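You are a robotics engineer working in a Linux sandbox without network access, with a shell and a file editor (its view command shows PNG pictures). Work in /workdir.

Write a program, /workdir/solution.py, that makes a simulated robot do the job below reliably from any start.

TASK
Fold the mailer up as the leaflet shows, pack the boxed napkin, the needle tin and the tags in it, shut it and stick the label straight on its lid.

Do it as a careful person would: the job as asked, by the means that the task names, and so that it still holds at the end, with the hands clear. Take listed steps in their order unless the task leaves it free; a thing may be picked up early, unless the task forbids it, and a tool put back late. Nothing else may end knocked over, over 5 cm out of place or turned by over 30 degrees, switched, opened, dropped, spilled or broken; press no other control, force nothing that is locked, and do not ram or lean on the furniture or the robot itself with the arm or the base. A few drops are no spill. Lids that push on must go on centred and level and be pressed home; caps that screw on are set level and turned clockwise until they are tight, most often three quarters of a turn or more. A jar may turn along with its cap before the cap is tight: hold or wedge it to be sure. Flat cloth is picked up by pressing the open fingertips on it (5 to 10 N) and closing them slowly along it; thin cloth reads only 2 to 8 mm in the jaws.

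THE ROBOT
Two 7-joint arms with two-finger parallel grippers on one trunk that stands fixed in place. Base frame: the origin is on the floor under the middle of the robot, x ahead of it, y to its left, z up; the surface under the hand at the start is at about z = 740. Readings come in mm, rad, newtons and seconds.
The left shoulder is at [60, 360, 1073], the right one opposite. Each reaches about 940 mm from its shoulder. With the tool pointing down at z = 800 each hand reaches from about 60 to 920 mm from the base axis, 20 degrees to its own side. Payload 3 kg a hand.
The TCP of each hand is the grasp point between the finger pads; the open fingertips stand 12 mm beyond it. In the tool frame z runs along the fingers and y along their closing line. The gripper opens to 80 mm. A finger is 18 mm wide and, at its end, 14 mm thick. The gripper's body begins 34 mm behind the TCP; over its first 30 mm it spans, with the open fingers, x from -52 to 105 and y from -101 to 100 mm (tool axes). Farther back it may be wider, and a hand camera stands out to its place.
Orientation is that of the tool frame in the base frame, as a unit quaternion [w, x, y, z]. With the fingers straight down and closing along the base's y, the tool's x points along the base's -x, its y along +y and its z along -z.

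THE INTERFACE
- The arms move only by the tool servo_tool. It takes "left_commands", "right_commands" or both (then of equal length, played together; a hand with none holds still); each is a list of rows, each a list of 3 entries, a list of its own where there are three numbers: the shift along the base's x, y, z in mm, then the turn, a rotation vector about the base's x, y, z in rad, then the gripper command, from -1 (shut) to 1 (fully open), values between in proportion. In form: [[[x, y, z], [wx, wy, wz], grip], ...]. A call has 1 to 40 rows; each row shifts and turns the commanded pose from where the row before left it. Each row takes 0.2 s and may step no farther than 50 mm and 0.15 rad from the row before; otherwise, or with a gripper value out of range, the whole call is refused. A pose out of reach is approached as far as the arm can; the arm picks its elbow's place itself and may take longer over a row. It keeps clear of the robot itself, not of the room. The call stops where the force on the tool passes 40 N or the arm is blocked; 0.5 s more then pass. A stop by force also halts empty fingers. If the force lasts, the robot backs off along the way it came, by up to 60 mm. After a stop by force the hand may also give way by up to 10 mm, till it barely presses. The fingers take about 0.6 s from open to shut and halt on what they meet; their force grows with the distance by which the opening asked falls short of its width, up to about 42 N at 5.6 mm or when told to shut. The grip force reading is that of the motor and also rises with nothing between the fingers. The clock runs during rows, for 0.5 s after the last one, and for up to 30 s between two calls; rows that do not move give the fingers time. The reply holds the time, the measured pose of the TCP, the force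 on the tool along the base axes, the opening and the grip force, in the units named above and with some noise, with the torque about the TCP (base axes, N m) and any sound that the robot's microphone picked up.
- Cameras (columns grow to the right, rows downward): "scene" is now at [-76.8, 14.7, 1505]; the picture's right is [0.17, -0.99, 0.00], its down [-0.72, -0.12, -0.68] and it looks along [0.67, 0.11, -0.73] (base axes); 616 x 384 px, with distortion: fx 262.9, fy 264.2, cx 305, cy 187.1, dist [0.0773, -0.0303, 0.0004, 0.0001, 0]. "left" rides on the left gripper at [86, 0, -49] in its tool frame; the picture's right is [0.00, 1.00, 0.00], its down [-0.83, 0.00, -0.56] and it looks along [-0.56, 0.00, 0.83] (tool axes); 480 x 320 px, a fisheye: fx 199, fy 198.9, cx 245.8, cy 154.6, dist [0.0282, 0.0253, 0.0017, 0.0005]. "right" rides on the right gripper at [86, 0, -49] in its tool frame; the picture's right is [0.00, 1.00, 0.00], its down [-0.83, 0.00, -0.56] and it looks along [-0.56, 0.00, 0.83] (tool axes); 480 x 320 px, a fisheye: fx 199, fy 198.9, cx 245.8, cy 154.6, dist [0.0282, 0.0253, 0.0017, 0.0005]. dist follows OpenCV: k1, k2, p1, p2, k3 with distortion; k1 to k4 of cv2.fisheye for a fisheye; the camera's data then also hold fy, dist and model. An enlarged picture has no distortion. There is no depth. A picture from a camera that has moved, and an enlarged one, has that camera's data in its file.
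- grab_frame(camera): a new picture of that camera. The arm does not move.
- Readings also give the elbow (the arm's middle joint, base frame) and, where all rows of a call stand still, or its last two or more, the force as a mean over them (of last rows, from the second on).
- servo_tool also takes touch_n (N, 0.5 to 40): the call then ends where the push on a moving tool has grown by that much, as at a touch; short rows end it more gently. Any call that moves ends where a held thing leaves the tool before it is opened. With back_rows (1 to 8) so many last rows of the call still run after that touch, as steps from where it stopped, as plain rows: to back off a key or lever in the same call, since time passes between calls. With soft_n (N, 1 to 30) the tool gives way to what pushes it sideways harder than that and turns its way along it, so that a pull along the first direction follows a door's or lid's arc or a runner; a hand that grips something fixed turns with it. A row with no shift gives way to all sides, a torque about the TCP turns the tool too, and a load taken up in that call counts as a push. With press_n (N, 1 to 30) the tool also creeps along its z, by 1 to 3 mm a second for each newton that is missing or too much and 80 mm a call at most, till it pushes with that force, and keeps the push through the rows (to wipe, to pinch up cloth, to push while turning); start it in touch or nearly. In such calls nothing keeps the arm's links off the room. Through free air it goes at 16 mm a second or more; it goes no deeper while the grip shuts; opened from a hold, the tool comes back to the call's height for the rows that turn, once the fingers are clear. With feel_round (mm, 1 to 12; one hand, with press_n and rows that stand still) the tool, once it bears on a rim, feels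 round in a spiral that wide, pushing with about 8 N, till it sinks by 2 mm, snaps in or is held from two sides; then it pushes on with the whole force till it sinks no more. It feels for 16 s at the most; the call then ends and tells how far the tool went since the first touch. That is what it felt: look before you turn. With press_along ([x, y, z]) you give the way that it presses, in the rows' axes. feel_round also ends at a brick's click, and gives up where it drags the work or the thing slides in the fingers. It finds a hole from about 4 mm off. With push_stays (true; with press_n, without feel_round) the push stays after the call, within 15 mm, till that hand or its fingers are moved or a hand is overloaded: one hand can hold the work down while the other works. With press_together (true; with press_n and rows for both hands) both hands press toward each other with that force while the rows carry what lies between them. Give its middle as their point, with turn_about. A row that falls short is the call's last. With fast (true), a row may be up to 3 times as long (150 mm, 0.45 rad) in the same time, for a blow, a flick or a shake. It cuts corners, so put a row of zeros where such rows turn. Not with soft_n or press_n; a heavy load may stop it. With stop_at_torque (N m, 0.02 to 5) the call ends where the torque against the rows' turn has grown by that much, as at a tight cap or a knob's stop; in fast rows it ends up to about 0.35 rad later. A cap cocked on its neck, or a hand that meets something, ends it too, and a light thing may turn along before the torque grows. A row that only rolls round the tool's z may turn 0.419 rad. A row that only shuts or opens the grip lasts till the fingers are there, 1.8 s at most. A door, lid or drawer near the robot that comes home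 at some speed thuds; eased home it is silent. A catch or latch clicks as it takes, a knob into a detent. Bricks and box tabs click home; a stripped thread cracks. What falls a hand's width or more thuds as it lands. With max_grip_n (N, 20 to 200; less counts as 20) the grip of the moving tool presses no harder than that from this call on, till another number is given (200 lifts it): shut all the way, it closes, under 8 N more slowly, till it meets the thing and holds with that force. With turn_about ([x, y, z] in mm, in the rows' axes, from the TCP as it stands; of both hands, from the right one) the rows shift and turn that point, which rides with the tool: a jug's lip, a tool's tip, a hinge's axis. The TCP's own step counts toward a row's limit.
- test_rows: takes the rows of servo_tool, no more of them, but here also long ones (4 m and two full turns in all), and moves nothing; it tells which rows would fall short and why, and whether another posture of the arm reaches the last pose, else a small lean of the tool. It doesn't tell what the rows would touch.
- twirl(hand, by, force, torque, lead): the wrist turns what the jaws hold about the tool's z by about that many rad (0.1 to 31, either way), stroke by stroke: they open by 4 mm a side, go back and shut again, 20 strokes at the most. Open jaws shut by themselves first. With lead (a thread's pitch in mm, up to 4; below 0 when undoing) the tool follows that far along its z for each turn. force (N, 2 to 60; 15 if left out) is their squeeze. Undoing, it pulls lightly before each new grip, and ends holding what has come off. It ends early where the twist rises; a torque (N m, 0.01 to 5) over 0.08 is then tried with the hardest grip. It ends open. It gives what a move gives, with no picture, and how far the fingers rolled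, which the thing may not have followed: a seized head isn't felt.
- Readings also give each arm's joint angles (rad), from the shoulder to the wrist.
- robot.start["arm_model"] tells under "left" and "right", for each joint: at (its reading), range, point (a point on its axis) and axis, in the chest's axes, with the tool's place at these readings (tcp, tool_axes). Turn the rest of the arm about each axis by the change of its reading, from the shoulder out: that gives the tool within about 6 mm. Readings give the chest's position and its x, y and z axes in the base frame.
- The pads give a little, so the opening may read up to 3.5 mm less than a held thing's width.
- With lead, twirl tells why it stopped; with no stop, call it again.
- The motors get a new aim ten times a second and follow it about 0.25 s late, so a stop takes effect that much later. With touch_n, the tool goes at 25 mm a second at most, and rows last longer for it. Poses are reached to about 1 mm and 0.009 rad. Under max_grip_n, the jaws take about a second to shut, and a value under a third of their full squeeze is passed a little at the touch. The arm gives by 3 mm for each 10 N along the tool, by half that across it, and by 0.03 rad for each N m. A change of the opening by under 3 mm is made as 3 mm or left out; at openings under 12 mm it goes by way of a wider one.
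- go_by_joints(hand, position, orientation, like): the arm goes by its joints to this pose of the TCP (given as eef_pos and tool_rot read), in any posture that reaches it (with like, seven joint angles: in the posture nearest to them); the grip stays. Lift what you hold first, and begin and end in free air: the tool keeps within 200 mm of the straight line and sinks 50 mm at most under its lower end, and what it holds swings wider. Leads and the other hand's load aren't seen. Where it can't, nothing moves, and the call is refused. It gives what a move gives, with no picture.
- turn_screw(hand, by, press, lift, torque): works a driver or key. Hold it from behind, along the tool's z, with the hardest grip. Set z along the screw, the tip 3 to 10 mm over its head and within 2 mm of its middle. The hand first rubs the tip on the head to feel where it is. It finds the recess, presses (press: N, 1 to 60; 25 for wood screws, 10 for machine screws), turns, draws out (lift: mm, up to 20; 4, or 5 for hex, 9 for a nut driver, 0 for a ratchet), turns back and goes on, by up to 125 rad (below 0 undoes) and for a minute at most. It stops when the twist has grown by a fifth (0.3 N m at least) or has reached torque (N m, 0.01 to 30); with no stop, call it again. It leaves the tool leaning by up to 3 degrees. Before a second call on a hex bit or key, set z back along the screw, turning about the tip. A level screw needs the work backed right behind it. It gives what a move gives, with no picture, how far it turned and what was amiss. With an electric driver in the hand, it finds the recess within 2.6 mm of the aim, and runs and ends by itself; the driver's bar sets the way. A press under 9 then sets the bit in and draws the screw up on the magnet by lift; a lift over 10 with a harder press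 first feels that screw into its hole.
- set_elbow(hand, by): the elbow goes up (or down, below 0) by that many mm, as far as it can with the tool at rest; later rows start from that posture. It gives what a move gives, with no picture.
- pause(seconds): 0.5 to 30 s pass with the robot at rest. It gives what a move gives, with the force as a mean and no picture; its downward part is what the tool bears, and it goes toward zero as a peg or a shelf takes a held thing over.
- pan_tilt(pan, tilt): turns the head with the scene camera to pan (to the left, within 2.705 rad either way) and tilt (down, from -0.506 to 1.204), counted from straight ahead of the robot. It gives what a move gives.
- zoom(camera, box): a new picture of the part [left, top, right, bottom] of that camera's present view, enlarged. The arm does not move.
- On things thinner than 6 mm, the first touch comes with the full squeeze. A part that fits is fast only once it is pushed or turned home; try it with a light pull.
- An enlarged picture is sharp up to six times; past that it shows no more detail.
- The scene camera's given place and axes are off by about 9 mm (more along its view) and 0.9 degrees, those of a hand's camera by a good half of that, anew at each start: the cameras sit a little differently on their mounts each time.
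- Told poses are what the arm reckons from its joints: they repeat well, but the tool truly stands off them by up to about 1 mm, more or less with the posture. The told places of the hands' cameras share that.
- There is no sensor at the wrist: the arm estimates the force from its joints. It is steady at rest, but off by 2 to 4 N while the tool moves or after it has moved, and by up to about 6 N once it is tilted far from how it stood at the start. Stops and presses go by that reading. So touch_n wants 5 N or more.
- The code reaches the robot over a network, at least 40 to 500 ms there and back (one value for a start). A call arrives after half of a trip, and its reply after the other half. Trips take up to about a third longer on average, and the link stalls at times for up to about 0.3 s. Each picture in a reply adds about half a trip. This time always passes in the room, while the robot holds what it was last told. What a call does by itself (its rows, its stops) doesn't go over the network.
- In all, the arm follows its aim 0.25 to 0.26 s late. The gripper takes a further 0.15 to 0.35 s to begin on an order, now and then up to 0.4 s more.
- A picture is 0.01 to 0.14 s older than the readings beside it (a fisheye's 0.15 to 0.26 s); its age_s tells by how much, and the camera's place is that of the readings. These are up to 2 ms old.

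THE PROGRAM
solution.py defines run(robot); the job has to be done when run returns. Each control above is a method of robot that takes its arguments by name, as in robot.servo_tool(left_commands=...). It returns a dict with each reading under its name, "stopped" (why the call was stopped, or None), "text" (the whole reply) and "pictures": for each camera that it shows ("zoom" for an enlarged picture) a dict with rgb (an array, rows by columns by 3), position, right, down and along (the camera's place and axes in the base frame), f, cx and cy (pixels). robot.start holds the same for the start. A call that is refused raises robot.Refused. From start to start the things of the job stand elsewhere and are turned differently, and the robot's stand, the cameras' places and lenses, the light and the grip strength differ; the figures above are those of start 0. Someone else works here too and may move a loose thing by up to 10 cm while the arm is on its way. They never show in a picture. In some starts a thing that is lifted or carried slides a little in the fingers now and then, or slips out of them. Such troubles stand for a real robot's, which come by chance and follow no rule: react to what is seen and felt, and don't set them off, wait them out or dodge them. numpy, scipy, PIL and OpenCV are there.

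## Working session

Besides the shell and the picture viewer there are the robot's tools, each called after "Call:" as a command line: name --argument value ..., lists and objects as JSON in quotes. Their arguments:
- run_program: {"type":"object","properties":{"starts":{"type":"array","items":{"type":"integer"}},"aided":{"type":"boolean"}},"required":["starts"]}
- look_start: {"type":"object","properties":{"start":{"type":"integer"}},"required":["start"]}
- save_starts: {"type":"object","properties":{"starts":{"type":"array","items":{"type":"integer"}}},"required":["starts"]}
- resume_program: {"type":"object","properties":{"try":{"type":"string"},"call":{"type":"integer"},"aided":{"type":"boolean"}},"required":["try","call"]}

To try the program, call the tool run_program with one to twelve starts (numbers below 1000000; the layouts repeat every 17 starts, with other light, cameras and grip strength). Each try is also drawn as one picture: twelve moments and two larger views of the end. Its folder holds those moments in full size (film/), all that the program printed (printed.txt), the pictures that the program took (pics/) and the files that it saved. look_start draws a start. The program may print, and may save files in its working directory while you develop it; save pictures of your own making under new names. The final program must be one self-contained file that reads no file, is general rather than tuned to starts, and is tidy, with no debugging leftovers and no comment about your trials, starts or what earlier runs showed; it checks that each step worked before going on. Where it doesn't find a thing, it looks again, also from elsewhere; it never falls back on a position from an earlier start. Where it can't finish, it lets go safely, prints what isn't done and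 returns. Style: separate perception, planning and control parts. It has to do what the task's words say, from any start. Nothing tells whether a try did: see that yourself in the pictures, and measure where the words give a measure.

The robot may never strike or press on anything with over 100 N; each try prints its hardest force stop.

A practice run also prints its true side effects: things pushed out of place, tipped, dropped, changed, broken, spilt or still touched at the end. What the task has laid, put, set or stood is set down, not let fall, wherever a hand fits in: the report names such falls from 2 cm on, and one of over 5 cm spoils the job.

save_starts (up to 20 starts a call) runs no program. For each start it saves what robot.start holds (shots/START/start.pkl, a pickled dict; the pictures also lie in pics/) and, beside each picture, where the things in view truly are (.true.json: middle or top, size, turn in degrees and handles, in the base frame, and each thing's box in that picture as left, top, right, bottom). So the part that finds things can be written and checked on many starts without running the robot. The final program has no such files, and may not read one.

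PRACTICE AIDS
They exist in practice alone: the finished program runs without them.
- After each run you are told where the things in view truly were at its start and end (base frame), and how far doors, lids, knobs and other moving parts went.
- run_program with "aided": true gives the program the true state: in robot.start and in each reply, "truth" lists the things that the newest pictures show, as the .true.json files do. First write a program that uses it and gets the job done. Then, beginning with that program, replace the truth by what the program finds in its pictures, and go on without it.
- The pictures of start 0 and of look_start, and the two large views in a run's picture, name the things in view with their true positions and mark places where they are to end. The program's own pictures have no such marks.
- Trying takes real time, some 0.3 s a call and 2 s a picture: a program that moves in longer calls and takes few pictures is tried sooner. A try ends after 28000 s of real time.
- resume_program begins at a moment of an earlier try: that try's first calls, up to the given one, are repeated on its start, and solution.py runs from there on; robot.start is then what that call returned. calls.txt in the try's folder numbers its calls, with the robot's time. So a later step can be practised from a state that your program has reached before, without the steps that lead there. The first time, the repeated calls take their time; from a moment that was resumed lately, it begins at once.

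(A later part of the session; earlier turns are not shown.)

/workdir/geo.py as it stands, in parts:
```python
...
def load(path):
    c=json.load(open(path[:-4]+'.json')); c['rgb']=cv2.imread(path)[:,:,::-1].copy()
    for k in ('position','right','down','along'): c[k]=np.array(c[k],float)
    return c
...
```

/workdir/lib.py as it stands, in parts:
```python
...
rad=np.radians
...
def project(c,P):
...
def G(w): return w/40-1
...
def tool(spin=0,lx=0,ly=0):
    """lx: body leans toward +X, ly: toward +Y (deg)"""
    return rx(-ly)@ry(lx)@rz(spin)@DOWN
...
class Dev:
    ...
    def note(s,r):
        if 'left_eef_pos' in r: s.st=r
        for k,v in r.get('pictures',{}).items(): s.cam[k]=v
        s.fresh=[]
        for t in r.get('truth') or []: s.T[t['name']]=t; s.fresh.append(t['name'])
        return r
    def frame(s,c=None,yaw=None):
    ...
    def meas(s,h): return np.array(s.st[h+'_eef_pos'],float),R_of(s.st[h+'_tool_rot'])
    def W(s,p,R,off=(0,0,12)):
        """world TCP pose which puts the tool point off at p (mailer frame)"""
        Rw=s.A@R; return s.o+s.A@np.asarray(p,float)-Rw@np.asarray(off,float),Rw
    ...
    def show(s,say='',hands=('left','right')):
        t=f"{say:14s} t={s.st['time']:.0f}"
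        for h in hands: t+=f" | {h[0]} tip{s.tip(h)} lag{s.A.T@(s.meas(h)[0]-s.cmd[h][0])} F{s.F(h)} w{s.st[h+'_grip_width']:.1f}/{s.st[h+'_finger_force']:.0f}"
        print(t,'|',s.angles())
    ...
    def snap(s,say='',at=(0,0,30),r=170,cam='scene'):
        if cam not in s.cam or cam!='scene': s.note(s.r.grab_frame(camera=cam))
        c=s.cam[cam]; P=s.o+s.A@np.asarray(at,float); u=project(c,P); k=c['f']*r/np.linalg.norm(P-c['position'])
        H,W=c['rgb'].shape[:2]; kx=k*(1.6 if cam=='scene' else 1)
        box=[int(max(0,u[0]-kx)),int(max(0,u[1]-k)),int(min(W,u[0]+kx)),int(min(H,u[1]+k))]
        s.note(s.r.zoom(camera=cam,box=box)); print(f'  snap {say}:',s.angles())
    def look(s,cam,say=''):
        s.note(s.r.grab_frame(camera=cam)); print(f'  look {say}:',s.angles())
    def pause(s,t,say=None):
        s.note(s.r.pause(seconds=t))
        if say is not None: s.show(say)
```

View /workdir/view/layouts.png

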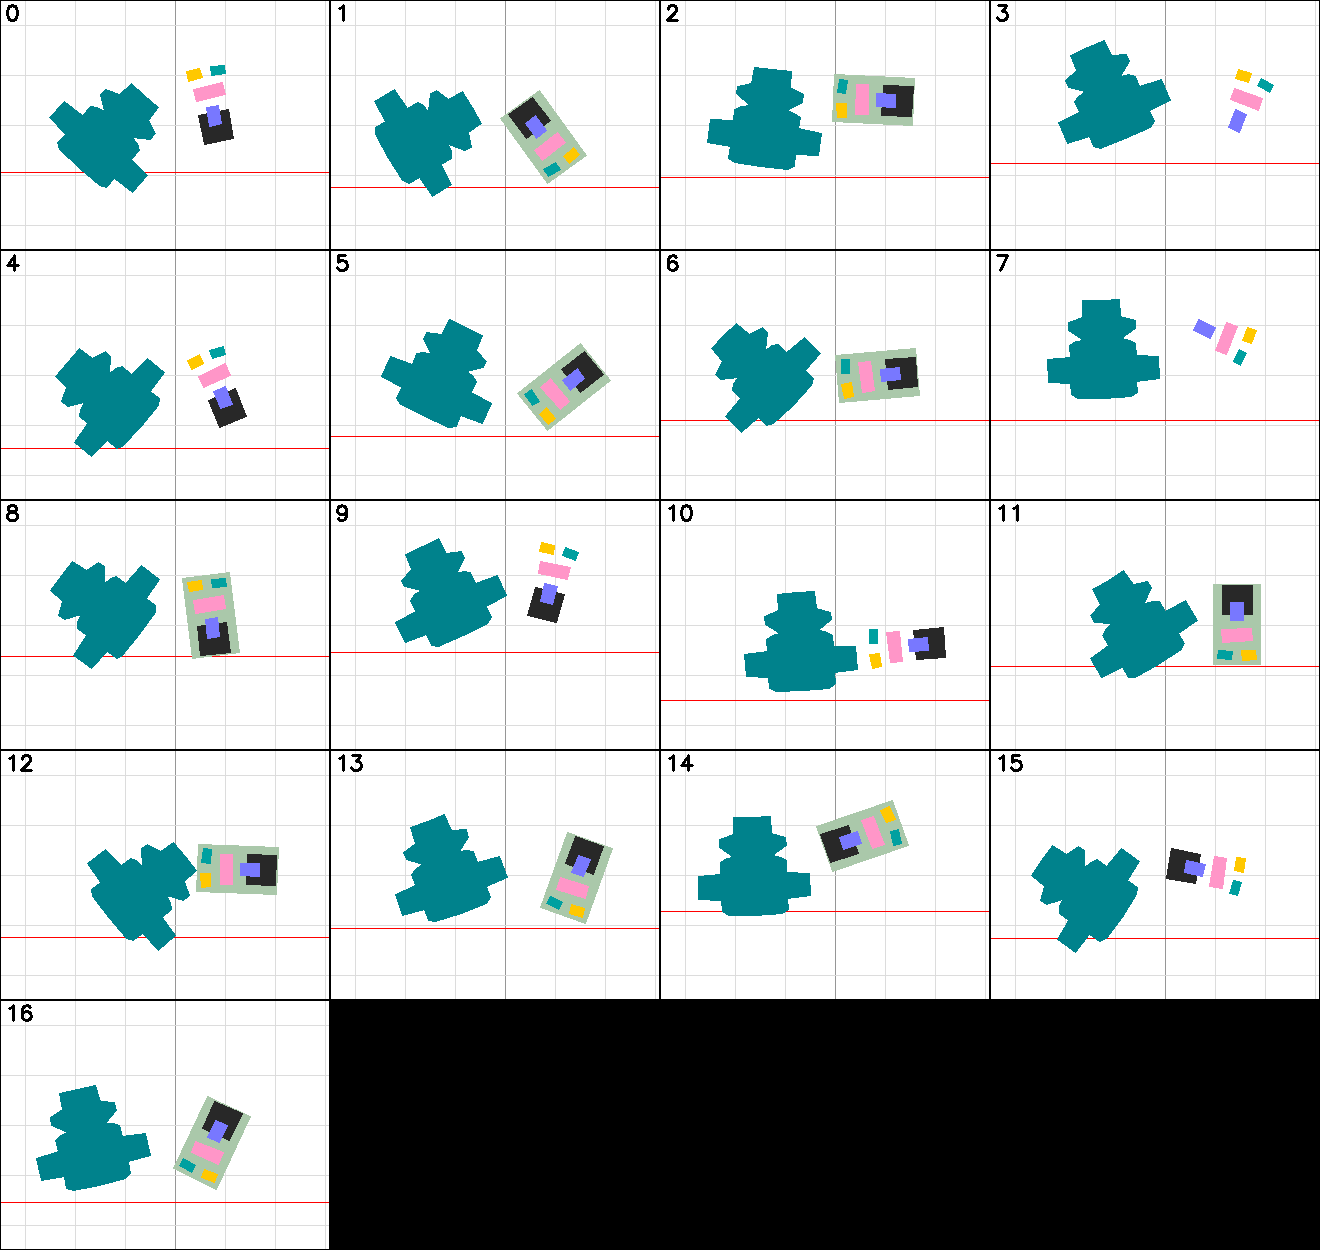

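```bash
cd /workdir; cat > solution.py <<'EOF'
import sys; sys.path.insert(0,'/workdir')
from lib import *
def run(robot):
    try: go(Dev(robot))
    except SystemExit: pass
def go(d):
    d.frame()
    RL=tool(-90,-35,0)
    d.go(left=[d.W([-50,15,100],RL)+(-1,),d.W([-50,15,16],RL)])
    d.go(left=d.W([-50,15,1],RL),step=2,say='hold')
    X=40
    def P(Y,z,lean=-4):
        R=tool(90,0,lean); s=-np.sign(R[1,1])
        return d.W([X,Y,z],R,off=(0,s*40,12))
    d.go(right=[d.W([X+100,-100,200],tool(90,0,-4)),P(-122,15)],say='above')
    d.go(right=P(-122,-1),step=2,say='table')
    d.go(right=P(-122,1.2),step=2,say='hover')
    d.look('right')
    for y in (-117,-115,-113.5):
        d.go(right=P(y,1.2),step=2,say=f'y{y}')
    r=62
    def A(a): return P(-51.5-r*np.cos(rad(a)),1.2+65*np.sin(rad(a)))
    for a in (4,8,12,16,22,30,40,50):
        d.go(right=A(a),step=3,say=f'a{a}')
    d.snap()
EOF
```

```text
(no output)
```

Call:
run_program --starts '[13]' --aided true

```text
start 13: the program ran to its end; ended at 31 s after 18 calls; force stops 0; side effects: mailer is still touched; mailer left inner is still touched; picture: runs/022_start13/film.png
truly, at the start (base frame, mm): mailer middle [556.0, 215.0, 741.0], turned -70.0 degrees; boxed napkin middle [547.0, -271.0, 754.0], turned -108.0 degrees; mailer inside top [559.0, 216.0, 743.0], turned -70.0 degrees; needle tin middle [488.0, -198.0, 754.0], turned -115.0 degrees; tags middle [455.0, -288.0, 754.0], turned -106.0 degrees; label middle [636.0, -304.0, 821.0], turned -110.0 degrees; label feeder middle [679.0, -319.0, 783.0], turned -110.0 degrees; mailer back wall middle [635.0, 243.0, 741.0], turned to -0.0 degrees (shut 90.0, open 0.0); order board middle [589.0, -286.0, 743.0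], turned -110.0 degrees; mailer right outer wall middle [596.0, 101.0, 741.0], turned to -0.0 degrees (shut 90.0, open 0.0); mailer front wall middle [477.0, 186.0, 741.0], turned to 0.0 degrees (shut 90.0, open 0.0); mailer right back ear middle [669.0, 141.0, 741.0], turned to 0.0 degrees (shut 90.0, open 0.0); mailer right front ear middle [514.0, 86.0, 741.0], turned to -0.0 degrees (shut 90.0, open 0.0); mailer right wall top middle [608.0, 67.0, 741.0], turned to -0.0 degrees (shut 90.0, open 0.0); mailer right inner wall middle [620.0, 34.0, 741.0], turned to -0.0 degrees (shut 90.0, open 0.0); mailer left outer wall middle [515.0, 329.0, 741.0], turned to -0.0 degrees (shut 90.0, open 0.0)
truly, at the end (base frame, mm): mailer middle [557.0, 215.0, 741.0], turned -70.0 degrees; boxed napkin middle [547.0, -271.0, 754.0], turned -108.0 degrees; mailer inside top [561.0, 217.0, 743.0], turned -70.0 degrees; needle tin middle [488.0, -198.0, 754.0], turned -115.0 degrees; tags middle [455.0, -288.0, 754.0], turned -106.0 degrees; label middle [636.0, -304.0, 821.0], turned -110.0 degrees; mailer left outer wall middle [515.0, 329.0, 741.0], turned to 0.0 degrees (shut 90.0, open 0.0); mailer front wall middle [479.0, 186.0, 742.0], turned to 1.3 degrees (shut 90.0, open 0.0); mailer left back ear middle [597.0, 345.0, 741.0], turned to 0.0 degrees (shut 90.0, open 0.0); mailer back wall middle [636.0, 244.0, 741.0], turned to 0.0 degrees (shut 90.0, open 0.0); mailer right front ear middle [517.0, 86.0, 742.0], turned to 0.0 degrees (shut 90.0, open 0.0); mailer left wall top middle [503.0, 362.0, 742.0], turned to -0.0 degrees (shut 90.0, open 0.0); mailer left front ear middle [443.0, 287.0, 742.0], turned to 0.0 degrees (shut 90.0, open 0.0); mailer right outer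 wall middle [599.0, 102.0, 741.0], turned to -0.0 degrees (shut 90.0, open 0.0); mailer left inner wall middle [491.0, 395.0, 742.0], turned to 0.0 degrees (shut 90.0, open 0.0); mailer right wall top middle [612.0, 68.0, 742.0], turned to -0.0 degrees (shut 90.0, open 0.0)
truly, parts that move: mailer back wall turns from 90 (shut) to 0 (open) degrees: -0 at the start, -0 to -0 on the way, 0 at the end; mailer right outer wall turns from 90 (shut) to 0 (open) degrees: -0 at the start, -0 to -0 on the way, -0 at the end; mailer front wall turns from 90 (shut) to 0 (open) degrees: 0 at the start, 0 to 1.3 on the way, 1.3 at the end; mailer right back ear turns from 90 (shut) to 0 (open) degrees: 0 at the start, 0 to 0 on the way, 0 at the end; mailer right front ear turns from 90 (shut) to 0 (open) degrees: -0 at the start, -0 to -0 on the way, 0 at the end; mailer right wall top turns from 90 (shut) to 0 (open) degrees: -0 at the start, -0 to -0 on the way, -0 at the end; mailer right inner wall turns from 90 (shut) to 0 (open) degrees: -0 at the start, -0 to -0 on the way, -0 at the end; mailer left outer wall turns from 90 (shut) to 0 (open) degrees: -0 at the start, -0 to -0 on the way, 0 at the end
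hold           t=6 | l tip[-49.   15.2   8. ] lag[1.  0.2 7. ] F[ 1.2 -2.6 18.5] w0.0/25 |  M[-0.2  0.5  1. ] yaw-70 tilt0
above          t=11 | r tip[ 40.7 -82.4  18.5] lag[ 0.7 -0.3  0.7] F[-1.4  1.  -0.1] w80.0/0 |  M[-0.2  0.5  1. ] yaw-70 tilt0
table          t=13 | r tip[ 40.3 -82.5   3.7] lag[ 0.3 -0.3  1.9] F[-0.8  1.3  3. ] w80.0/0 |  M[-0.2  0.5  1. ] yaw-70 tilt0
hover          t=15 | r tip[ 40.8 -81.8   4.7] lag[0.8 0.3 0.7] F[-0.8  1.  -0.1] w80.0/0 |  M[-0.2  0.5  1. ] yaw-70 tilt0
  look :  M[-0.2  0.5  1. ] yaw-70 tilt0
y-117          t=17 | r tip[ 40.7 -77.2   4.4] lag[ 0.6 -0.   0.4] F[-0.7  1.3  0.6] w80.0/0 |  M[-0.2  0.5  1. ] yaw-70 tilt0
y-115          t=18 | r tip[ 39.9 -76.4   4.3] lag[-0.1 -1.2  0.3] F[-0.3 -2.7  1.2] w80.0/0 |  M[-0.2  0.5  1. ] yaw-70 tilt0
y-113.5        t=19 | r tip[ 40.6 -75.2   4.1] lag[ 0.6 -1.5  0.1] F[ 0.2 -3.1  2.1] w80.0/0 |  M[0.1 1.5 1. ] yaw-70 tilt0
a4             t=20 | r tip[ 40.6 -72.7   9.1] lag[0.5 0.8 0.6] F[-0.1  0.8  1. ] w80.0/0 | F=1 M[0.1 1.5 1. ] yaw-70 tilt0
a8             t=22 | r tip[ 40.7 -72.6  13.5] lag[0.7 0.4 0.5] F[-1.3  1.4  1.2] w80.0/0 | F=1 M[0.1 1.5 1. ] yaw-70 tilt0
a12            t=23 | r tip[ 40.8 -71.9  18.1] lag[0.8 0.3 0.6] F[-1.7  1.6 -0.2] w80.0/0 | F=1 M[0.1 1.5 1. ] yaw-70 tilt0
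a16            t=24 | r tip[ 40.1 -71.   22.1] lag[0.1 0.2 0.2] F[-1.5  1.2  0.4] w80.0/0 | F=1 M[0.1 1.5 1. ] yaw-70 tilt0
a22            t=26 | r tip[ 40.6 -68.3  29.5] lag[0.6 0.8 1.2] F[-1.5  1.3 -0.2] w80.0/0 | F=1 M[0.1 1.5 1. ] yaw-70 tilt0
a30            t=27 | r tip[ 40.8 -64.8  37. ] lag[0.8 0.5 0.5] F[-1.7  1.  -0.3] w80.0/0 | F=1 M[0.1 1.5 1. ] yaw-70 tilt0
a40            t=29 | r tip[ 40.8 -58.2  45.9] lag[0.8 0.9 0.2] F[-1.   0.2  0.5] w80.0/0 | F=1 M[0.1 1.5 1. ] yaw-70 tilt0
a50            t=30 | r tip[ 41.6 -51.3  54. ] lag[1.6 0.2 0.2] F[-0.2  0.4  0.3] w80.0/0 | F=1 M[0.1 1.5 1. ] yaw-70 tilt0
  snap : F=1 M[0.1 1.5 1. ] yaw-70 tilt0
```

```bash
cd /workdir; cat > solution.py <<'EOF'
import sys; sys.path.insert(0,'/workdir')
from lib import *
def run(robot):
    try: go(Dev(robot))
    except SystemExit: pass
def go(d):
    d.frame()
    RL=tool(-90,-20,0)
    d.go(left=[d.W([55,0,100],RL)+(G(50),),d.W([55,0,16],RL)])
    d.go(left=d.W([55,0,-1],RL),step=2,say='hold')
    R=tool(90,0,0)
    def P(X,z): return d.W([X+8,0,z],R)
    d.go(right=[P(260,200)+(G(30),),P(235,15)],say='above')
    d.go(right=P(235,-2),step=2,say='table')
    d.go(right=P(235,0),step=2,say='hover')
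    d.look('right')
    for x in (225,223,221.5):
        d.go(right=P(x,0),step=2,say=f'x{x}')
    for x,z in ((221,4),(220,8),(219,12),(217,17),(214,23),(209,30),(200,40)):
        d.go(right=P(x,z),step=3,say=f'z{z}')
    d.snap()
EOF
```

```text
(no output)
```

Call:
run_program --starts '[13]' --aided true

```text
start 13: the program ran to its end; ended at 32 s after 17 calls; force stops 0; side effects: mailer is still touched; mailer right inner is still touched; picture: runs/023_start13/film.png
truly, at the start (base frame, mm): mailer middle [556.0, 215.0, 741.0], turned -70.0 degrees; boxed napkin middle [547.0, -271.0, 754.0], turned -108.0 degrees; mailer inside top [559.0, 216.0, 743.0], turned -70.0 degrees; needle tin middle [488.0, -198.0, 754.0], turned -115.0 degrees; tags middle [455.0, -288.0, 754.0], turned -106.0 degrees; label middle [636.0, -304.0, 821.0], turned -110.0 degrees; label feeder middle [679.0, -319.0, 783.0], turned -110.0 degrees; mailer back wall middle [635.0, 243.0, 741.0], turned to -0.0 degrees (shut 90.0, open 0.0); order board middle [589.0, -286.0, 743.0], turned -110.0 degrees; mailer right outer wall middle [596.0, 101.0, 741.0], turned to -0.0 degrees (shut 90.0, open 0.0); mailer front wall middle [477.0, 186.0, 741.0], turned to 0.0 degrees (shut 90.0, open 0.0); mailer right back ear middle [669.0, 141.0, 741.0], turned to 0.0 degrees (shut 90.0, open 0.0); mailer right front ear middle [514.0, 86.0, 741.0], turned to -0.0 degrees (shut 90.0, open 0.0); mailer right wall top middle [608.0, 67.0, 741.0], turned to -0.0 degrees (shut 90.0, open 0.0); mailer right inner wall middle [620.0, 34.0, 741.0], turned to -0.0 degrees (shut 90.0, open 0.0); mailer left outer wall middle [515.0, 329.0, 741.0], turned to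 -0.0 degrees (shut 90.0, open 0.0)
truly, at the end (base frame, mm): mailer middle [556.0, 216.0, 741.0], turned -70.0 degrees; boxed napkin middle [547.0, -271.0, 754.0], turned -108.0 degrees; mailer inside top [560.0, 218.0, 743.0], turned -70.0 degrees; needle tin middle [488.0, -198.0, 754.0], turned -115.0 degrees; tags middle [455.0, -288.0, 754.0], turned -106.0 degrees; label middle [636.0, -304.0, 821.0], turned -110.0 degrees; mailer right inner wall middle [617.0, 43.0, 764.0], turned to 32.6 degrees (shut 90.0, open 0.0); mailer right outer wall middle [596.0, 102.0, 741.0], turned to -0.1 degrees (shut 90.0, open 0.0); mailer right wall top middle [608.0, 68.0, 742.0], turned to 9.3 degrees (shut 90.0, open 0.0); mailer front wall middle [477.0, 188.0, 742.0], turned to 0.1 degrees (shut 90.0, open 0.0); mailer back wall middle [635.0, 244.0, 741.0], turned to 0.0 degrees (shut 90.0, open 0.0); mailer right back ear middle [670.0, 143.0, 742.0], turned to 0.0 degrees (shut 90.0, open 0.0); mailer right front ear middle [514.0, 87.0, 742.0], turned to 0.0 degrees (shut 90.0, open 0.0); mailer left outer wall middle [515.0, 330.0, 742.0], turned to 0.1 degrees (shut 90.0, open 0.0); mailer right lid wing middle [746.0, 177.0, 742.0], turned to 0.0 degrees (shut 90.0, open 0.0); mailer lid middle [713.0, 272.0, 742.0], turned to 0.0 degrees (shut 90.0, open 0.0)
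truly, parts that move: mailer back wall turns from 90 (shut) to 0 (open) degrees: -0 at the start, -0 to -0 on the way, 0 at the end; mailer right outer wall turns from 90 (shut) to 0 (open) degrees: -0 at the start, -0.1 to 2 on the way, -0.1 at the end; mailer front wall turns from 90 (shut) to 0 (open) degrees: 0 at the start, 0 to 0.1 on the way, 0.1 at the end; mailer right back ear turns from 90 (shut) to 0 (open) degrees: 0 at the start, 0 to 0 on the way, 0 at the end; mailer right front ear turns from 90 (shut) to 0 (open) degrees: -0 at the start, -0 to -0 on the way, 0 at the end; mailer right wall top turns from 90 (shut) to 0 (open) degrees: -0 at the start, -0 to 13 on the way, 9.3 at the end; mailer right inner wall turns from 90 (shut) to 0 (open) degrees: -0 at the start, -0 to 32.6 on the way, 32.6 at the end; mailer left outer wall turns from 90 (shut) to 0 (open) degrees: -0 at the start, -0 to 0.1 on the way, 0.1 at the end
hold           t=6 | l tip[55.1  0.1  5.9] lag[0.1 0.2 6.9] F[-1.2 -4.2 17.8] w49.9/0 |  M[-0.2  0.5  1. ] yaw-70 tilt0
above          t=12 | r tip[243.5  -0.2  16. ] lag[ 0.5 -0.3  1. ] F[-1.3  0.   0.1] w30.0/0 |  M[-0.2  0.5  1. ] yaw-70 tilt0
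table          t=14 | r tip[243.9  -0.2   0.2] lag[ 0.9 -0.2  2.2] F[-1.  -0.8  3.9] w30.4/1 |  M[-0.2  0.5  1. ] yaw-70 tilt0
hover          t=15 | r tip[243.8  -0.4   0.3] lag[ 0.8 -0.5  0.3] F[-1.1  1.   1.3] w30.0/0 |  M[-0.2  0.5  1. ] yaw-70 tilt0
  look :  M[-0.2  0.5  1. ] yaw-70 tilt0
x225           t=18 | r tip[233.9  -0.4   0.6] lag[ 0.9 -0.4  0.6] F[-1.   1.3  1.7] w30.0/0 |  M[-0.2  0.5  1. ] yaw-70 tilt0
x223           t=20 | r tip[232.   -0.1   0.7] lag[ 1.  -0.1  0.7] F[1.6 1.1 3.1] w30.0/0 |  M[-0.2  0.5  1. ] yaw-70 tilt0
x221.5         t=21 | r tip[232.   -0.3   0.6] lag[ 2.4 -0.3  0.6] F[3.7 1.5 3.4] w30.4/0 |  M[-0.2  0.5  1. ] yaw-70 tilt0
z4             t=22 | r tip[231.8  -0.4   4.6] lag[ 2.8 -0.4  0.6] F[2.8 3.7 1.5] w30.4/0 | rO=2 M[-0.2  0.5  1. ] yaw-70 tilt0
z8             t=24 | r tip[231.8  -0.4   7.6] lag[ 3.7 -0.4 -0.4] F[5.  2.6 1.6] w30.4/0 | rI=1 rO=2 rT=1 M[-0.2  0.5  1. ] yaw-70 tilt0
z12            t=25 | r tip[231.3  -0.2  11.5] lag[ 4.2 -0.2 -0.5] F[5.9 2.3 1.8] w30.4/0 | rI=3 rO=2 rT=3 M[-0.2  0.5  1. ] yaw-70 tilt0
z17            t=26 | r tip[229.9  -0.3  17.2] lag[ 4.8 -0.4  0.2] F[ 6.9 -0.1  2.1] w30.0/0 | rI=7 rT=7 M[-0.2  0.5  1. ] yaw-70 tilt0
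z23            t=28 | r tip[227.5  -0.2  23.7] lag[ 5.4 -0.3  0.7] F[9.3 1.1 2.8] w30.0/0 | rI=11 rT=10 M[-0.2  0.5  1. ] yaw-70 tilt0
z30            t=29 | r tip[223.5  -0.   31.5] lag[ 6.4 -0.   1.5] F[11.4  1.1  4.6] w30.0/0 | rI=15 rT=13 M[-1.1  0.9  1. ] yaw-70 tilt0
z40            t=31 | r tip[214.7   0.5  43.7] lag[6.6 0.5 3.7] F[12.7 -1.6  9.1] w30.0/0 | rI=32 rT=10 M[-1.1  0.9  1. ] yaw-70 tilt0
  snap : rI=32 rT=10 M[-1.1  0.9  1. ] yaw-70 tilt0
```

```bash
cd /workdir
cat > solution.py <<'EOF'
import sys; sys.path.insert(0,'/workdir')
from lib import *
def run(robot):
    try: go(Dev(robot))
    except SystemExit: pass
def go(d):
    d.frame()
    RL=tool(0,0,15)
    d.go(left=[d.W([0,15,100],RL)+(G(60),),d.W([0,15,16],RL)])
    d.go(left=d.W([0,15,-3],RL),step=2,say='hold')
    R=tool(0,0,0)
    def P(Y,z): return d.W([0,Y-8,z],R)
    d.go(right=[d.W([100,-160,200],R)+(G(36),),P(-125,15)],say='above')
    d.go(right=P(-125,-2),step=2,say='table')
    d.go(right=P(-125,-0.3),step=2,say='hover')
    d.look('right')
    for y in (-117,-113,-111):
        d.go(right=P(y,-0.3),step=2,say=f'y{y}')
    r=59
    for a in (4,8,12,16,22,30,40,50):
        d.go(right=P(-51.5-r*np.cos(rad(a)),-0.3+63*np.sin(rad(a))),step=3,say=f'a{a}')
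        if a>20: r+=1.5
    d.show()
    d.snap()
EOF
```

```text
(no output)
```

Call:
run_program --starts '[13]' --aided true

```text
start 13: the program ran to its end; ended at 10 s after 4 calls; force stops 0; side effects: mailer is still touched; picture: runs/024_start13/film.png
truly, at the start (base frame, mm): mailer middle [556.0, 215.0, 741.0], turned -70.0 degrees; boxed napkin middle [547.0, -271.0, 754.0], turned -108.0 degrees; mailer inside top [559.0, 216.0, 743.0], turned -70.0 degrees; needle tin middle [488.0, -198.0, 754.0], turned -115.0 degrees; tags middle [455.0, -288.0, 754.0], turned -106.0 degrees; label middle [636.0, -304.0, 821.0], turned -110.0 degrees; label feeder middle [679.0, -319.0, 783.0], turned -110.0 degrees; mailer back wall middle [635.0, 243.0, 741.0], turned to -0.0 degrees (shut 90.0, open 0.0); order board middle [589.0, -286.0, 743.0], turned -110.0 degrees; mailer right outer wall middle [596.0, 101.0, 741.0], turned to -0.0 degrees (shut 90.0, open 0.0); mailer front wall middle [477.0, 186.0, 741.0], turned to 0.0 degrees (shut 90.0, open 0.0); mailer right back ear middle [669.0, 141.0, 741.0], turned to 0.0 degrees (shut 90.0, open 0.0); mailer right front ear middle [514.0, 86.0, 741.0], turned to -0.0 degrees (shut 90.0, open 0.0); mailer right wall top middle [608.0, 67.0, 741.0], turned to -0.0 degrees (shut 90.0, open 0.0); mailer right inner wall middle [620.0, 34.0, 741.0], turned to -0.0 degrees (shut 90.0, open 0.0); mailer left outer wall middle [515.0, 329.0, 741.0], turned to -0.0 degrees (shut 90.0, open 0.0)
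truly, at the end (base frame, mm): mailer middle [556.0, 214.0, 741.0], turned -70.0 degrees; boxed napkin middle [547.0, -271.0, 754.0], turned -108.0 degrees; mailer inside top [560.0, 216.0, 743.0], turned -70.0 degrees; needle tin middle [488.0, -198.0, 754.0], turned -115.0 degrees; tags middle [455.0, -288.0, 754.0], turned -106.0 degrees; label middle [636.0, -304.0, 821.0], turned -110.0 degrees; mailer back wall middle [635.0, 243.0, 741.0], turned to 0.0 degrees (shut 90.0, open 0.0); mailer front wall middle [477.0, 186.0, 741.0], turned to 0.0 degrees (shut 90.0, open 0.0); mailer right outer wall middle [597.0, 100.0, 741.0], turned to 0.0 degrees (shut 90.0, open 0.0); mailer left outer wall middle [516.0, 328.0, 741.0], turned to 0.0 degrees (shut 90.0, open 0.0); mailer right back ear middle [670.0, 141.0, 741.0], turned to 0.0 degrees (shut 90.0, open 0.0); mailer left back ear middle [598.0, 343.0, 741.0], turned to 0.0 degrees (shut 90.0, open 0.0); mailer right front ear middle [514.0, 85.0, 742.0], turned to 0.0 degrees (shut 90.0, open 0.0); mailer left front ear middle [442.0, 288.0, 742.0], turned to 0.0 degrees (shut 90.0, open 0.0); mailer lid middle [713.0, 270.0, 742.0], turned to -0.0 degrees (shut 90.0, open 0.0); mailer right wall top middle [609.0, 67.0, 742.0], turned to -0.0 degrees (shut 90.0, open 0.0)
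truly, parts that move: mailer back wall turns from 90 (shut) to 0 (open) degrees: -0 at the start, -0 to -0 on the way, 0 at the end; mailer right outer wall turns from 90 (shut) to 0 (open) degrees: -0 at the start, -0 to -0 on the way, 0 at the end; mailer front wall turns from 90 (shut) to 0 (open) degrees: 0 at the start, 0 to 0 on the way, 0 at the end; mailer right back ear turns from 90 (shut) to 0 (open) degrees: 0 at the start, 0 to 0 on the way, 0 at the end; mailer right front ear turns from 90 (shut) to 0 (open) degrees: -0 at the start, -0 to -0 on the way, 0 at the end; mailer right wall top turns from 90 (shut) to 0 (open) degrees: -0 at the start, -0 to -0 on the way, -0 at the end; mailer right inner wall turns from 90 (shut) to 0 (open) degrees: -0 at the start, -0 to -0 on the way, -0 at the end; mailer left outer wall turns from 90 (shut) to 0 (open) degrees: -0 at the start, -0 to -0 on the way, 0 at the end
hold           t=5 | l tip[ 0.2 15.5  5.1] lag[0.2 0.5 8.1] F[-3.3 -7.7 21.2] w60.1/1 |  M[0.7 0.2 1. ] yaw-70 tilt0
    ! ['right hand out of reach, approached as far as the arm can: row 15 (row 15: the arm would meet the other arm; short by 28.0 mm and 0.0 rad)']
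above          t=9 | r tip[  46.3 -145.9  101. ] lag[0. 0. 0.] F[-1.2  1.4  0.3] w35.9/0 |  M[0.7 0.2 1. ] yaw-70 tilt0
ABORT          t=9 | l tip[ 0.4 15.8  5.1] lag[0.4 0.7 8.1] F[-2.3 -5.6 20.6] w60.1/0 | r tip[  46.3 -145.9  101. ] lag[0. 0. 0.] F[-1.2  1.4  0.3] w35.9/0 |  M[0.7 0.2 1. ] yaw-70 tilt0
  snap :  M[0.7 0.2 1. ] yaw-70 tilt0
```

```bash
cd /workdir; python3 - <<'EOF'
s=open('solution.py').read()
s=s.replace("RL=tool(0,0,15)\n    d.go(left=[d.W([0,15,100],RL)","RL=tool(180,0,12)\n    d.go(left=[d.W([-50,15,200],tool(90)),d.W([0,15,100],RL)")
s=s.replace("d.W([0,15,-3],RL)","d.W([0,15,-5],RL)")
open('solution.py','w').write(s)
EOF
```

```text
(no output)
```

Call:
run_program --starts '[13]' --aided true

```text
start 13: the program ran to its end; ended at 9 s after 2 calls; force stops 0; side effects: none; picture: runs/025_start13/film.png
truly, at the start (base frame, mm): mailer middle [556.0, 215.0, 741.0], turned -70.0 degrees; boxed napkin middle [547.0, -271.0, 754.0], turned -108.0 degrees; mailer inside top [559.0, 216.0, 743.0], turned -70.0 degrees; needle tin middle [488.0, -198.0, 754.0], turned -115.0 degrees; tags middle [455.0, -288.0, 754.0], turned -106.0 degrees; label middle [636.0, -304.0, 821.0], turned -110.0 degrees; label feeder middle [679.0, -319.0, 783.0], turned -110.0 degrees; mailer back wall middle [635.0, 243.0, 741.0], turned to -0.0 degrees (shut 90.0, open 0.0); order board middle [589.0, -286.0, 743.0], turned -110.0 degrees; mailer right outer wall middle [596.0, 101.0, 741.0], turned to -0.0 degrees (shut 90.0, open 0.0); mailer front wall middle [477.0, 186.0, 741.0], turned to 0.0 degrees (shut 90.0, open 0.0); mailer right back ear middle [669.0, 141.0, 741.0], turned to 0.0 degrees (shut 90.0, open 0.0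); mailer right front ear middle [514.0, 86.0, 741.0], turned to -0.0 degrees (shut 90.0, open 0.0); mailer right wall top middle [608.0, 67.0, 741.0], turned to -0.0 degrees (shut 90.0, open 0.0); mailer right inner wall middle [620.0, 34.0, 741.0], turned to -0.0 degrees (shut 90.0, open 0.0); mailer left outer wall middle [515.0, 329.0, 741.0], turned to -0.0 degrees (shut 90.0, open 0.0)
truly, at the end (base frame, mm): mailer middle [556.0, 215.0, 741.0], turned -70.0 degrees; boxed napkin middle [547.0, -271.0, 754.0], turned -108.0 degrees; mailer inside top [559.0, 216.0, 743.0], turned -70.0 degrees; needle tin middle [488.0, -198.0, 754.0], turned -115.0 degrees; tags middle [455.0, -288.0, 754.0], turned -106.0 degrees; label middle [636.0, -304.0, 821.0], turned -110.0 degrees; mailer back wall middle [635.0, 243.0, 741.0], turned to -0.0 degrees (shut 90.0, open 0.0); mailer left outer wall middle [515.0, 329.0, 741.0], turned to -0.0 degrees (shut 90.0, open 0.0); mailer front wall middle [477.0, 186.0, 741.0], turned to 0.0 degrees (shut 90.0, open 0.0); mailer left back ear middle [597.0, 344.0, 741.0], turned to 0.0 degrees (shut 90.0, open 0.0); mailer left front ear middle [442.0, 288.0, 741.0], turned to -0.0 degrees (shut 90.0, open 0.0); mailer left wall top middle [503.0, 362.0, 741.0], turned to -0.0 degrees (shut 90.0, open 0.0); mailer right outer wall middle [596.0, 101.0, 741.0], turned to -0.0 degrees (shut 90.0, open 0.0); mailer right back ear middle [669.0, 141.0, 741.0], turned to 0.0 degrees (shut 90.0, open 0.0); mailer lid middle [712.0, 270.0, 741.0], turned to -0.0 degrees (shut 90.0, open 0.0); mailer left inner wall middle [491.0, 395.0, 741.0], turned to -0.0 degrees (shut 90.0, open 0.0)
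truly, parts that move: mailer back wall turns from 90 (shut) to 0 (open) degrees: -0 at the start, -0 to -0 on the way, -0 at the end; mailer right outer wall turns from 90 (shut) to 0 (open) degrees: -0 at the start, -0 to -0 on the way, -0 at the end; mailer front wall turns from 90 (shut) to 0 (open) degrees: 0 at the start, 0 to 0 on the way, 0 at the end; mailer right back ear turns from 90 (shut) to 0 (open) degrees: 0 at the start, 0 to 0 on the way, 0 at the end; mailer right front ear turns from 90 (shut) to 0 (open) degrees: -0 at the start, -0 to -0 on the way, -0 at the end; mailer right wall top turns from 90 (shut) to 0 (open) degrees: -0 at the start, -0 to -0 on the way, -0 at the end; mailer right inner wall turns from 90 (shut) to 0 (open) degrees: -0 at the start, -0 to -0 on the way, -0 at the end; mailer left outer wall turns from 90 (shut) to 0 (open) degrees: -0 at the start, -0 to -0 on the way, -0 at the end
    ! ['left hand out of reach, approached as far as the arm can: row 21 (row 21: joint 2, 7 at its end (1 is at the shoulder); short by 11.0 mm and 0.14 rad)']
ABORT          t=8 | l tip[-27.1  14.4 150.1] lag[0. 0. 0.] F[-0.2 -0.2 -0.6] w69.0/0 | r tip[ 513.4 -218.1  283.2] lag[0.  0.1 0. ] F[-1.6  0.2  0.4] w80.0/0 |  M[-0.2  0.5  1. ] yaw-70 tilt0
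  snap :  M[-0.2  0.5  1. ] yaw-70 tilt0
```

```bash
cd /workdir; python3 - <<'EOF'
import pickle,numpy as np
s=pickle.load(open('shots/13/start.pkl','rb'))
print([k for k in s])
for h in ('left','right'):
    m=s['arm_model'][h]; print(h,{k:(v if k!='joints' else None) for k,v in m.items()} if isinstance(m,dict) else m)
    for j in m['joints']: print('  ',j)
for i in (0,5,9,16):
    s=pickle.load(open(f'shots/{i}/start.pkl','rb')); print(i,s['chest position'],s['chest axes'],s['left_joint angles'],s['left_eef_pos'],s['right_eef_pos'],s['head pan, tilt'])
EOF
cat > solution.py <<'EOF'
import sys,re; sys.path.insert(0,'/workdir')
from lib import *
def run(robot):
    d=Dev(robot); d.frame([520,170],-72)
    def row(a,b): return [list(b[0]-a[0]),list(Rot.from_matrix(b[1]@a[1].T).as_rotvec()),-1.]
    spinL={'back':-90,'cam':90,'flank':0}; spinR={'back':90,'cam':-90,'flank':0}
    first=True
    for dz in (0,45):
      for sl in spinL:
        for ll in (0,25,50):
            out=[]
            for sr in spinR:
                for lr in (0,25,50):
                    L=[d.cmd['left'],d.W([-120,0,200],tool(spinL[sl],-ll)),d.W([-60,0,10],tool(spinL[sl],-ll))]; L.append(L[-1])
                    R=[d.cmd['right'],d.W([300,0,200],tool(spinR[sr],lr)),d.W([280,0,10+dz],tool(spinR[sr],lr)),d.W([-60,0,10+dz],tool(spinR[sr],lr))]
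                    r=robot.test_rows(left_commands=[row(a,b) for a,b in zip(L,L[1:])],right_commands=[row(a,b) for a,b in zip(R,R[1:])])
                    if first: print({k:v for k,v in r.items() if k not in('pictures','truth')}); first=False
                    t=r['text']; m=re.findall(r'row (\d+): ([^;]*); short by ([\d.]+) mm',t)
                    ok=[x for x in m if x[0]=='3' and 'other' in x[1]]
                    out.append(f"{float(ok[0][2]):4.0f}"+('*' if len(m)>1 else ' ') if ok else '  ?'+(m[0][0]+m[0][1][:1] if m else '- '))
                out.append('|')
            print(f'dz{dz} L {sl:5s}{ll:3d} :',*out)
EOF
```

```text
['stopped', 'text', 'time', 'left_eef_pos', 'left_tool_rot', 'left_ft_force', 'left_wrist_torque', 'left_grip_width', 'left_finger_force', 'left_joint angles', 'left_elbow', 'right_eef_pos', 'right_tool_rot', 'right_ft_force', 'right_wrist_torque', 'right_grip_width', 'right_finger_force', 'right_joint angles', 'right_elbow', 'chest position', 'chest axes', 'head pan, tilt', 'pictures', 'arm_model']
left {'at': [0.24592, 0.03211, 0.08378, 2.12651, -0.00332, 0.98332, 0.33144], 'range': [[-2.86234, 2.86234], [-1.72788, 1.72788], [-2.86234, 2.86234], [0.10472, 3.03687], [-2.86234, 2.86234], [-0.57596, 3.12414], [-3.64774, 2.07694]], 'point': [[60.0, 360.0, 0.0], [60.0, 360.0, 0.0], [69.8, 357.5, 315.8], [147.9, 330.8, 313.2], [493.4, 212.3, 169.0], [493.4, 212.3, 169.0], [576.6, 183.6, 62.0]], 'axis': [[0.0, 0.0, -1.0], [0.2434, 0.9699, 0.0], [-0.0311, 0.0078, -0.9995], [0.3236, 0.9462, -0.0027], [-0.787, 0.2707, 0.5544], [0.3253, 0.9456, 0.0001], [0.0001, -0.0001, 1.0]], 'slides': [False, False, False, False, False, False, False], 'tcp': [576.6, 183.7, -38.0], 'tool_axes': [[-1.0, -0.0002, 0.0001], [-0.0002, 1.0, 0.0001], [-0.0001, 0.0001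, -1.0]]}Traceback (most recent call last):
  File "<stdin>", line 6, in <module>
KeyError: 'joints'
```

Call:
run_program --starts '[13]'

```text
start 13: the program ran to its end; ended at 64 s after 162 calls; force stops 0; side effects: none; picture: runs/026_start13/film.png
truly, at the start (base frame, mm): mailer middle [556.0, 215.0, 741.0], turned -70.0 degrees; boxed napkin middle [547.0, -271.0, 754.0], turned -108.0 degrees; mailer inside top [559.0, 216.0, 743.0], turned -70.0 degrees; needle tin middle [488.0, -198.0, 754.0], turned -115.0 degrees; tags middle [455.0, -288.0, 754.0], turned -106.0 degrees; label middle [636.0, -304.0, 821.0], turned -110.0 degrees; label feeder middle [679.0, -319.0, 783.0], turned -110.0 degrees; mailer back wall middle [635.0, 243.0, 741.0], turned to -0.0 degrees (shut 90.0, open 0.0); order board middle [589.0, -286.0, 743.0], turned -110.0 degrees; mailer right outer wall middle [596.0, 101.0, 741.0], turned to -0.0 degrees (shut 90.0, open 0.0); mailer front wall middle [477.0, 186.0, 741.0], turned to 0.0 degrees (shut 90.0, open 0.0); mailer right back ear middle [669.0, 141.0, 741.0], turned to 0.0 degrees (shut 90.0, open 0.0); mailer right front ear middle [514.0, 86.0, 741.0], turned to -0.0 degrees (shut 90.0, open 0.0); mailer right wall top middle [608.0, 67.0, 741.0], turned to -0.0 degrees (shut 90.0, open 0.0); mailer right inner wall middle [620.0, 34.0, 741.0], turned to -0.0 degrees (shut 90.0, open 0.0); mailer left outer wall middle [515.0, 329.0, 741.0], turned to -0.0 degrees (shut 90.0, open 0.0)
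truly, at the end (base frame, mm): mailer middle [556.0, 215.0, 741.0], turned -70.0 degrees; boxed napkin middle [547.0, -271.0, 754.0], turned -108.0 degrees; mailer inside top [559.0, 216.0, 743.0], turned -70.0 degrees; needle tin middle [488.0, -198.0, 754.0], turned -115.0 degrees; tags middle [455.0, -288.0, 754.0], turned -106.0 degrees; label middle [636.0, -304.0, 821.0], turned -110.0 degrees; label feeder middle [679.0, -319.0, 783.0], turned -110.0 degrees; mailer back wall middle [635.0, 243.0, 741.0], turned to -0.0 degrees (shut 90.0, open 0.0); order board middle [589.0, -286.0, 743.0], turned -110.0 degrees; mailer right outer wall middle [596.0, 101.0, 741.0], turned to -0.0 degrees (shut 90.0, open 0.0); mailer front wall middle [477.0, 186.0, 741.0], turned to 0.0 degrees (shut 90.0, open 0.0); mailer right back ear middle [669.0, 141.0, 741.0], turned to 0.0 degrees (shut 90.0, open 0.0); mailer right front ear middle [514.0, 86.0, 741.0], turned to -0.0 degrees (shut 90.0, open 0.0); mailer right wall top middle [608.0, 67.0, 741.0], turned to -0.0 degrees (shut 90.0, open 0.0); mailer right inner wall middle [620.0, 34.0, 741.0], turned to -0.0 degrees (shut 90.0, open 0.0); mailer left outer wall middle [515.0, 329.0, 741.0], turned to -0.0 degrees (shut 90.0, open 0.0)
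truly, parts that move: mailer back wall turns from 90 (shut) to 0 (open) degrees: -0 at the start, -0 to -0 on the way, -0 at the end; mailer right outer wall turns from 90 (shut) to 0 (open) degrees: -0 at the start, -0 to -0 on the way, -0 at the end; mailer front wall turns from 90 (shut) to 0 (open) degrees: 0 at the start, 0 to 0 on the way, 0 at the end; mailer right back ear turns from 90 (shut) to 0 (open) degrees: 0 at the start, 0 to 0 on the way, 0 at the end; mailer right front ear turns from 90 (shut) to 0 (open) degrees: -0 at the start, -0 to -0 on the way, -0 at the end; mailer right wall top turns from 90 (shut) to 0 (open) degrees: -0 at the start, -0 to -0 on the way, -0 at the end; mailer right inner wall turns from 90 (shut) to 0 (open) degrees: -0 at the start, -0 to -0 on the way, -0 at the end; mailer left outer wall turns from 90 (shut) to 0 (open) degrees: -0 at the start, -0 to -0 on the way, -0 at the end
{'stopped': None, 'text': 'right hand would fall short: row 3 (row 3: the arm would meet the other arm; short by 97.0 mm and 0.0 rad; another posture of the arm reaches the last pose)', 'right hand would fall short': 'row 3 (row 3: the arm would meet the other arm; short by 97.0 mm and 0.0 rad; another posture of the arm reaches the last pose)'}
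dz0 L back   0 :   97    49    ?-  |  158    73    ?-  |  109    61    ?-  |
dz0 L back  25 :  117    12    ?-  |  115    12    ?-  |  117    12    ?-  |
dz0 L back  50 :   ?-    ?-    ?-  |   ?-    ?-    ?-  |   ?-    ?-    ?-  |
dz0 L cam    0 :  170    ?3j   ?3j |  241   158    ?3j |  170    ?3j   ?3j |
dz0 L cam   25 :  117    21    ?-  |  115    12    ?-  |  117    12    ?-  |
dz0 L cam   50 :   ?-    ?-    ?-  |   ?-    ?-    ?-  |   ?-    ?-    ?-  |
dz0 L flank  0 :   97    47    ?-  |  158    73    ?-  |   97    49    ?-  |
dz0 L flank 25 :  117    12    ?-  |  115    12    ?-  |  117    12    ?-  |
dz0 L flank 50 :   ?-    ?-    ?-  |   ?-    ?-    ?-  |   ?-    ?-    ?-  |
dz45 L back   0 :   97    47    ?-  |  146   112    61  |  152   105    62  |
dz45 L back  25 :  117    47    ?-  |  117    46    ?-  |  117    83    26  |
dz45 L back  50 :   ?-    ?-    ?-  |    3    ?-    ?-  |   29    ?-    ?-  |
dz45 L cam    0 :  170    98    ?3j |  241   158    ?3j |  170   103    59  |
dz45 L cam   25 :  117    49    ?-  |  117    47    ?-  |  117    85    27  |
dz45 L cam   50 :   ?-    ?-    ?-  |    3    ?-    ?-  |   27    ?-    ?-  |
dz45 L flank  0 :   96    36    ?-  |  144   112    61  |  152   105    62  |
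dz45 L flank 25 :  117    47    ?-  |  117    47    ?-  |  117    83    27  |
dz45 L flank 50 :   ?-    ?-    ?-  |    3    ?-    ?-  |   27    ?-    ?-  |
```

```bash
cd /workdir
cat > solution.py <<'EOF'
import sys,re,pickle; sys.path.insert(0,'/workdir')
from lib import *
def run(robot):
    d=Dev(robot); d.strict=False
    c=d.cam['scene']; out=[]
    P=c['position']+c['along']*520+c['right']*120
    a=P-c['position']; a/=np.linalg.norm(a)
    z=np.array([0,0,-1.])-a*(-a[2]); z/=np.linalg.norm(z)
    z=np.array([0,0,-1.]); z=z-a*(z@a); z/=np.linalg.norm(z)
    P=P+z*60
    for k,(y,g) in enumerate(((np.cross(z,-a),1),(np.cross(z,-a),-1),(a,-1))):
        R=np.stack([np.cross(y,z),y,z],1)
        if k<2:
            r=d.note(robot.go_by_joints(hand='right',position=list(P),orientation=list(np.roll(Rot.from_matrix(R).as_quat(),1)))) if k==0 else None
            d.cmd['right']=d.meas('right')
            d.go(right=[d.cmd['right']+(g,)])
        else: d.go(right=[(P,R,g)])
        d.pause(1)
        p,Rm=d.meas('right'); u=project(c,p-Rm[:,2]*55)
        r=robot.zoom(camera='scene',box=[int(u[0]-80),int(u[1]-60),int(u[0]+80),int(u[1]+60)]); out.append((r['pictures']['zoom'],p,Rm))
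        u=project(c,p-Rm[:,2]*12)
        r=robot.zoom(camera='scene',box=[int(u[0]-48),int(u[1]-30),int(u[0]+48),int(u[1]+30)]); out.append((r['pictures']['zoom'],p,Rm))
    pickle.dump(out,open('hand.pkl','wb'))
EOF
```

```text
(no output)
```

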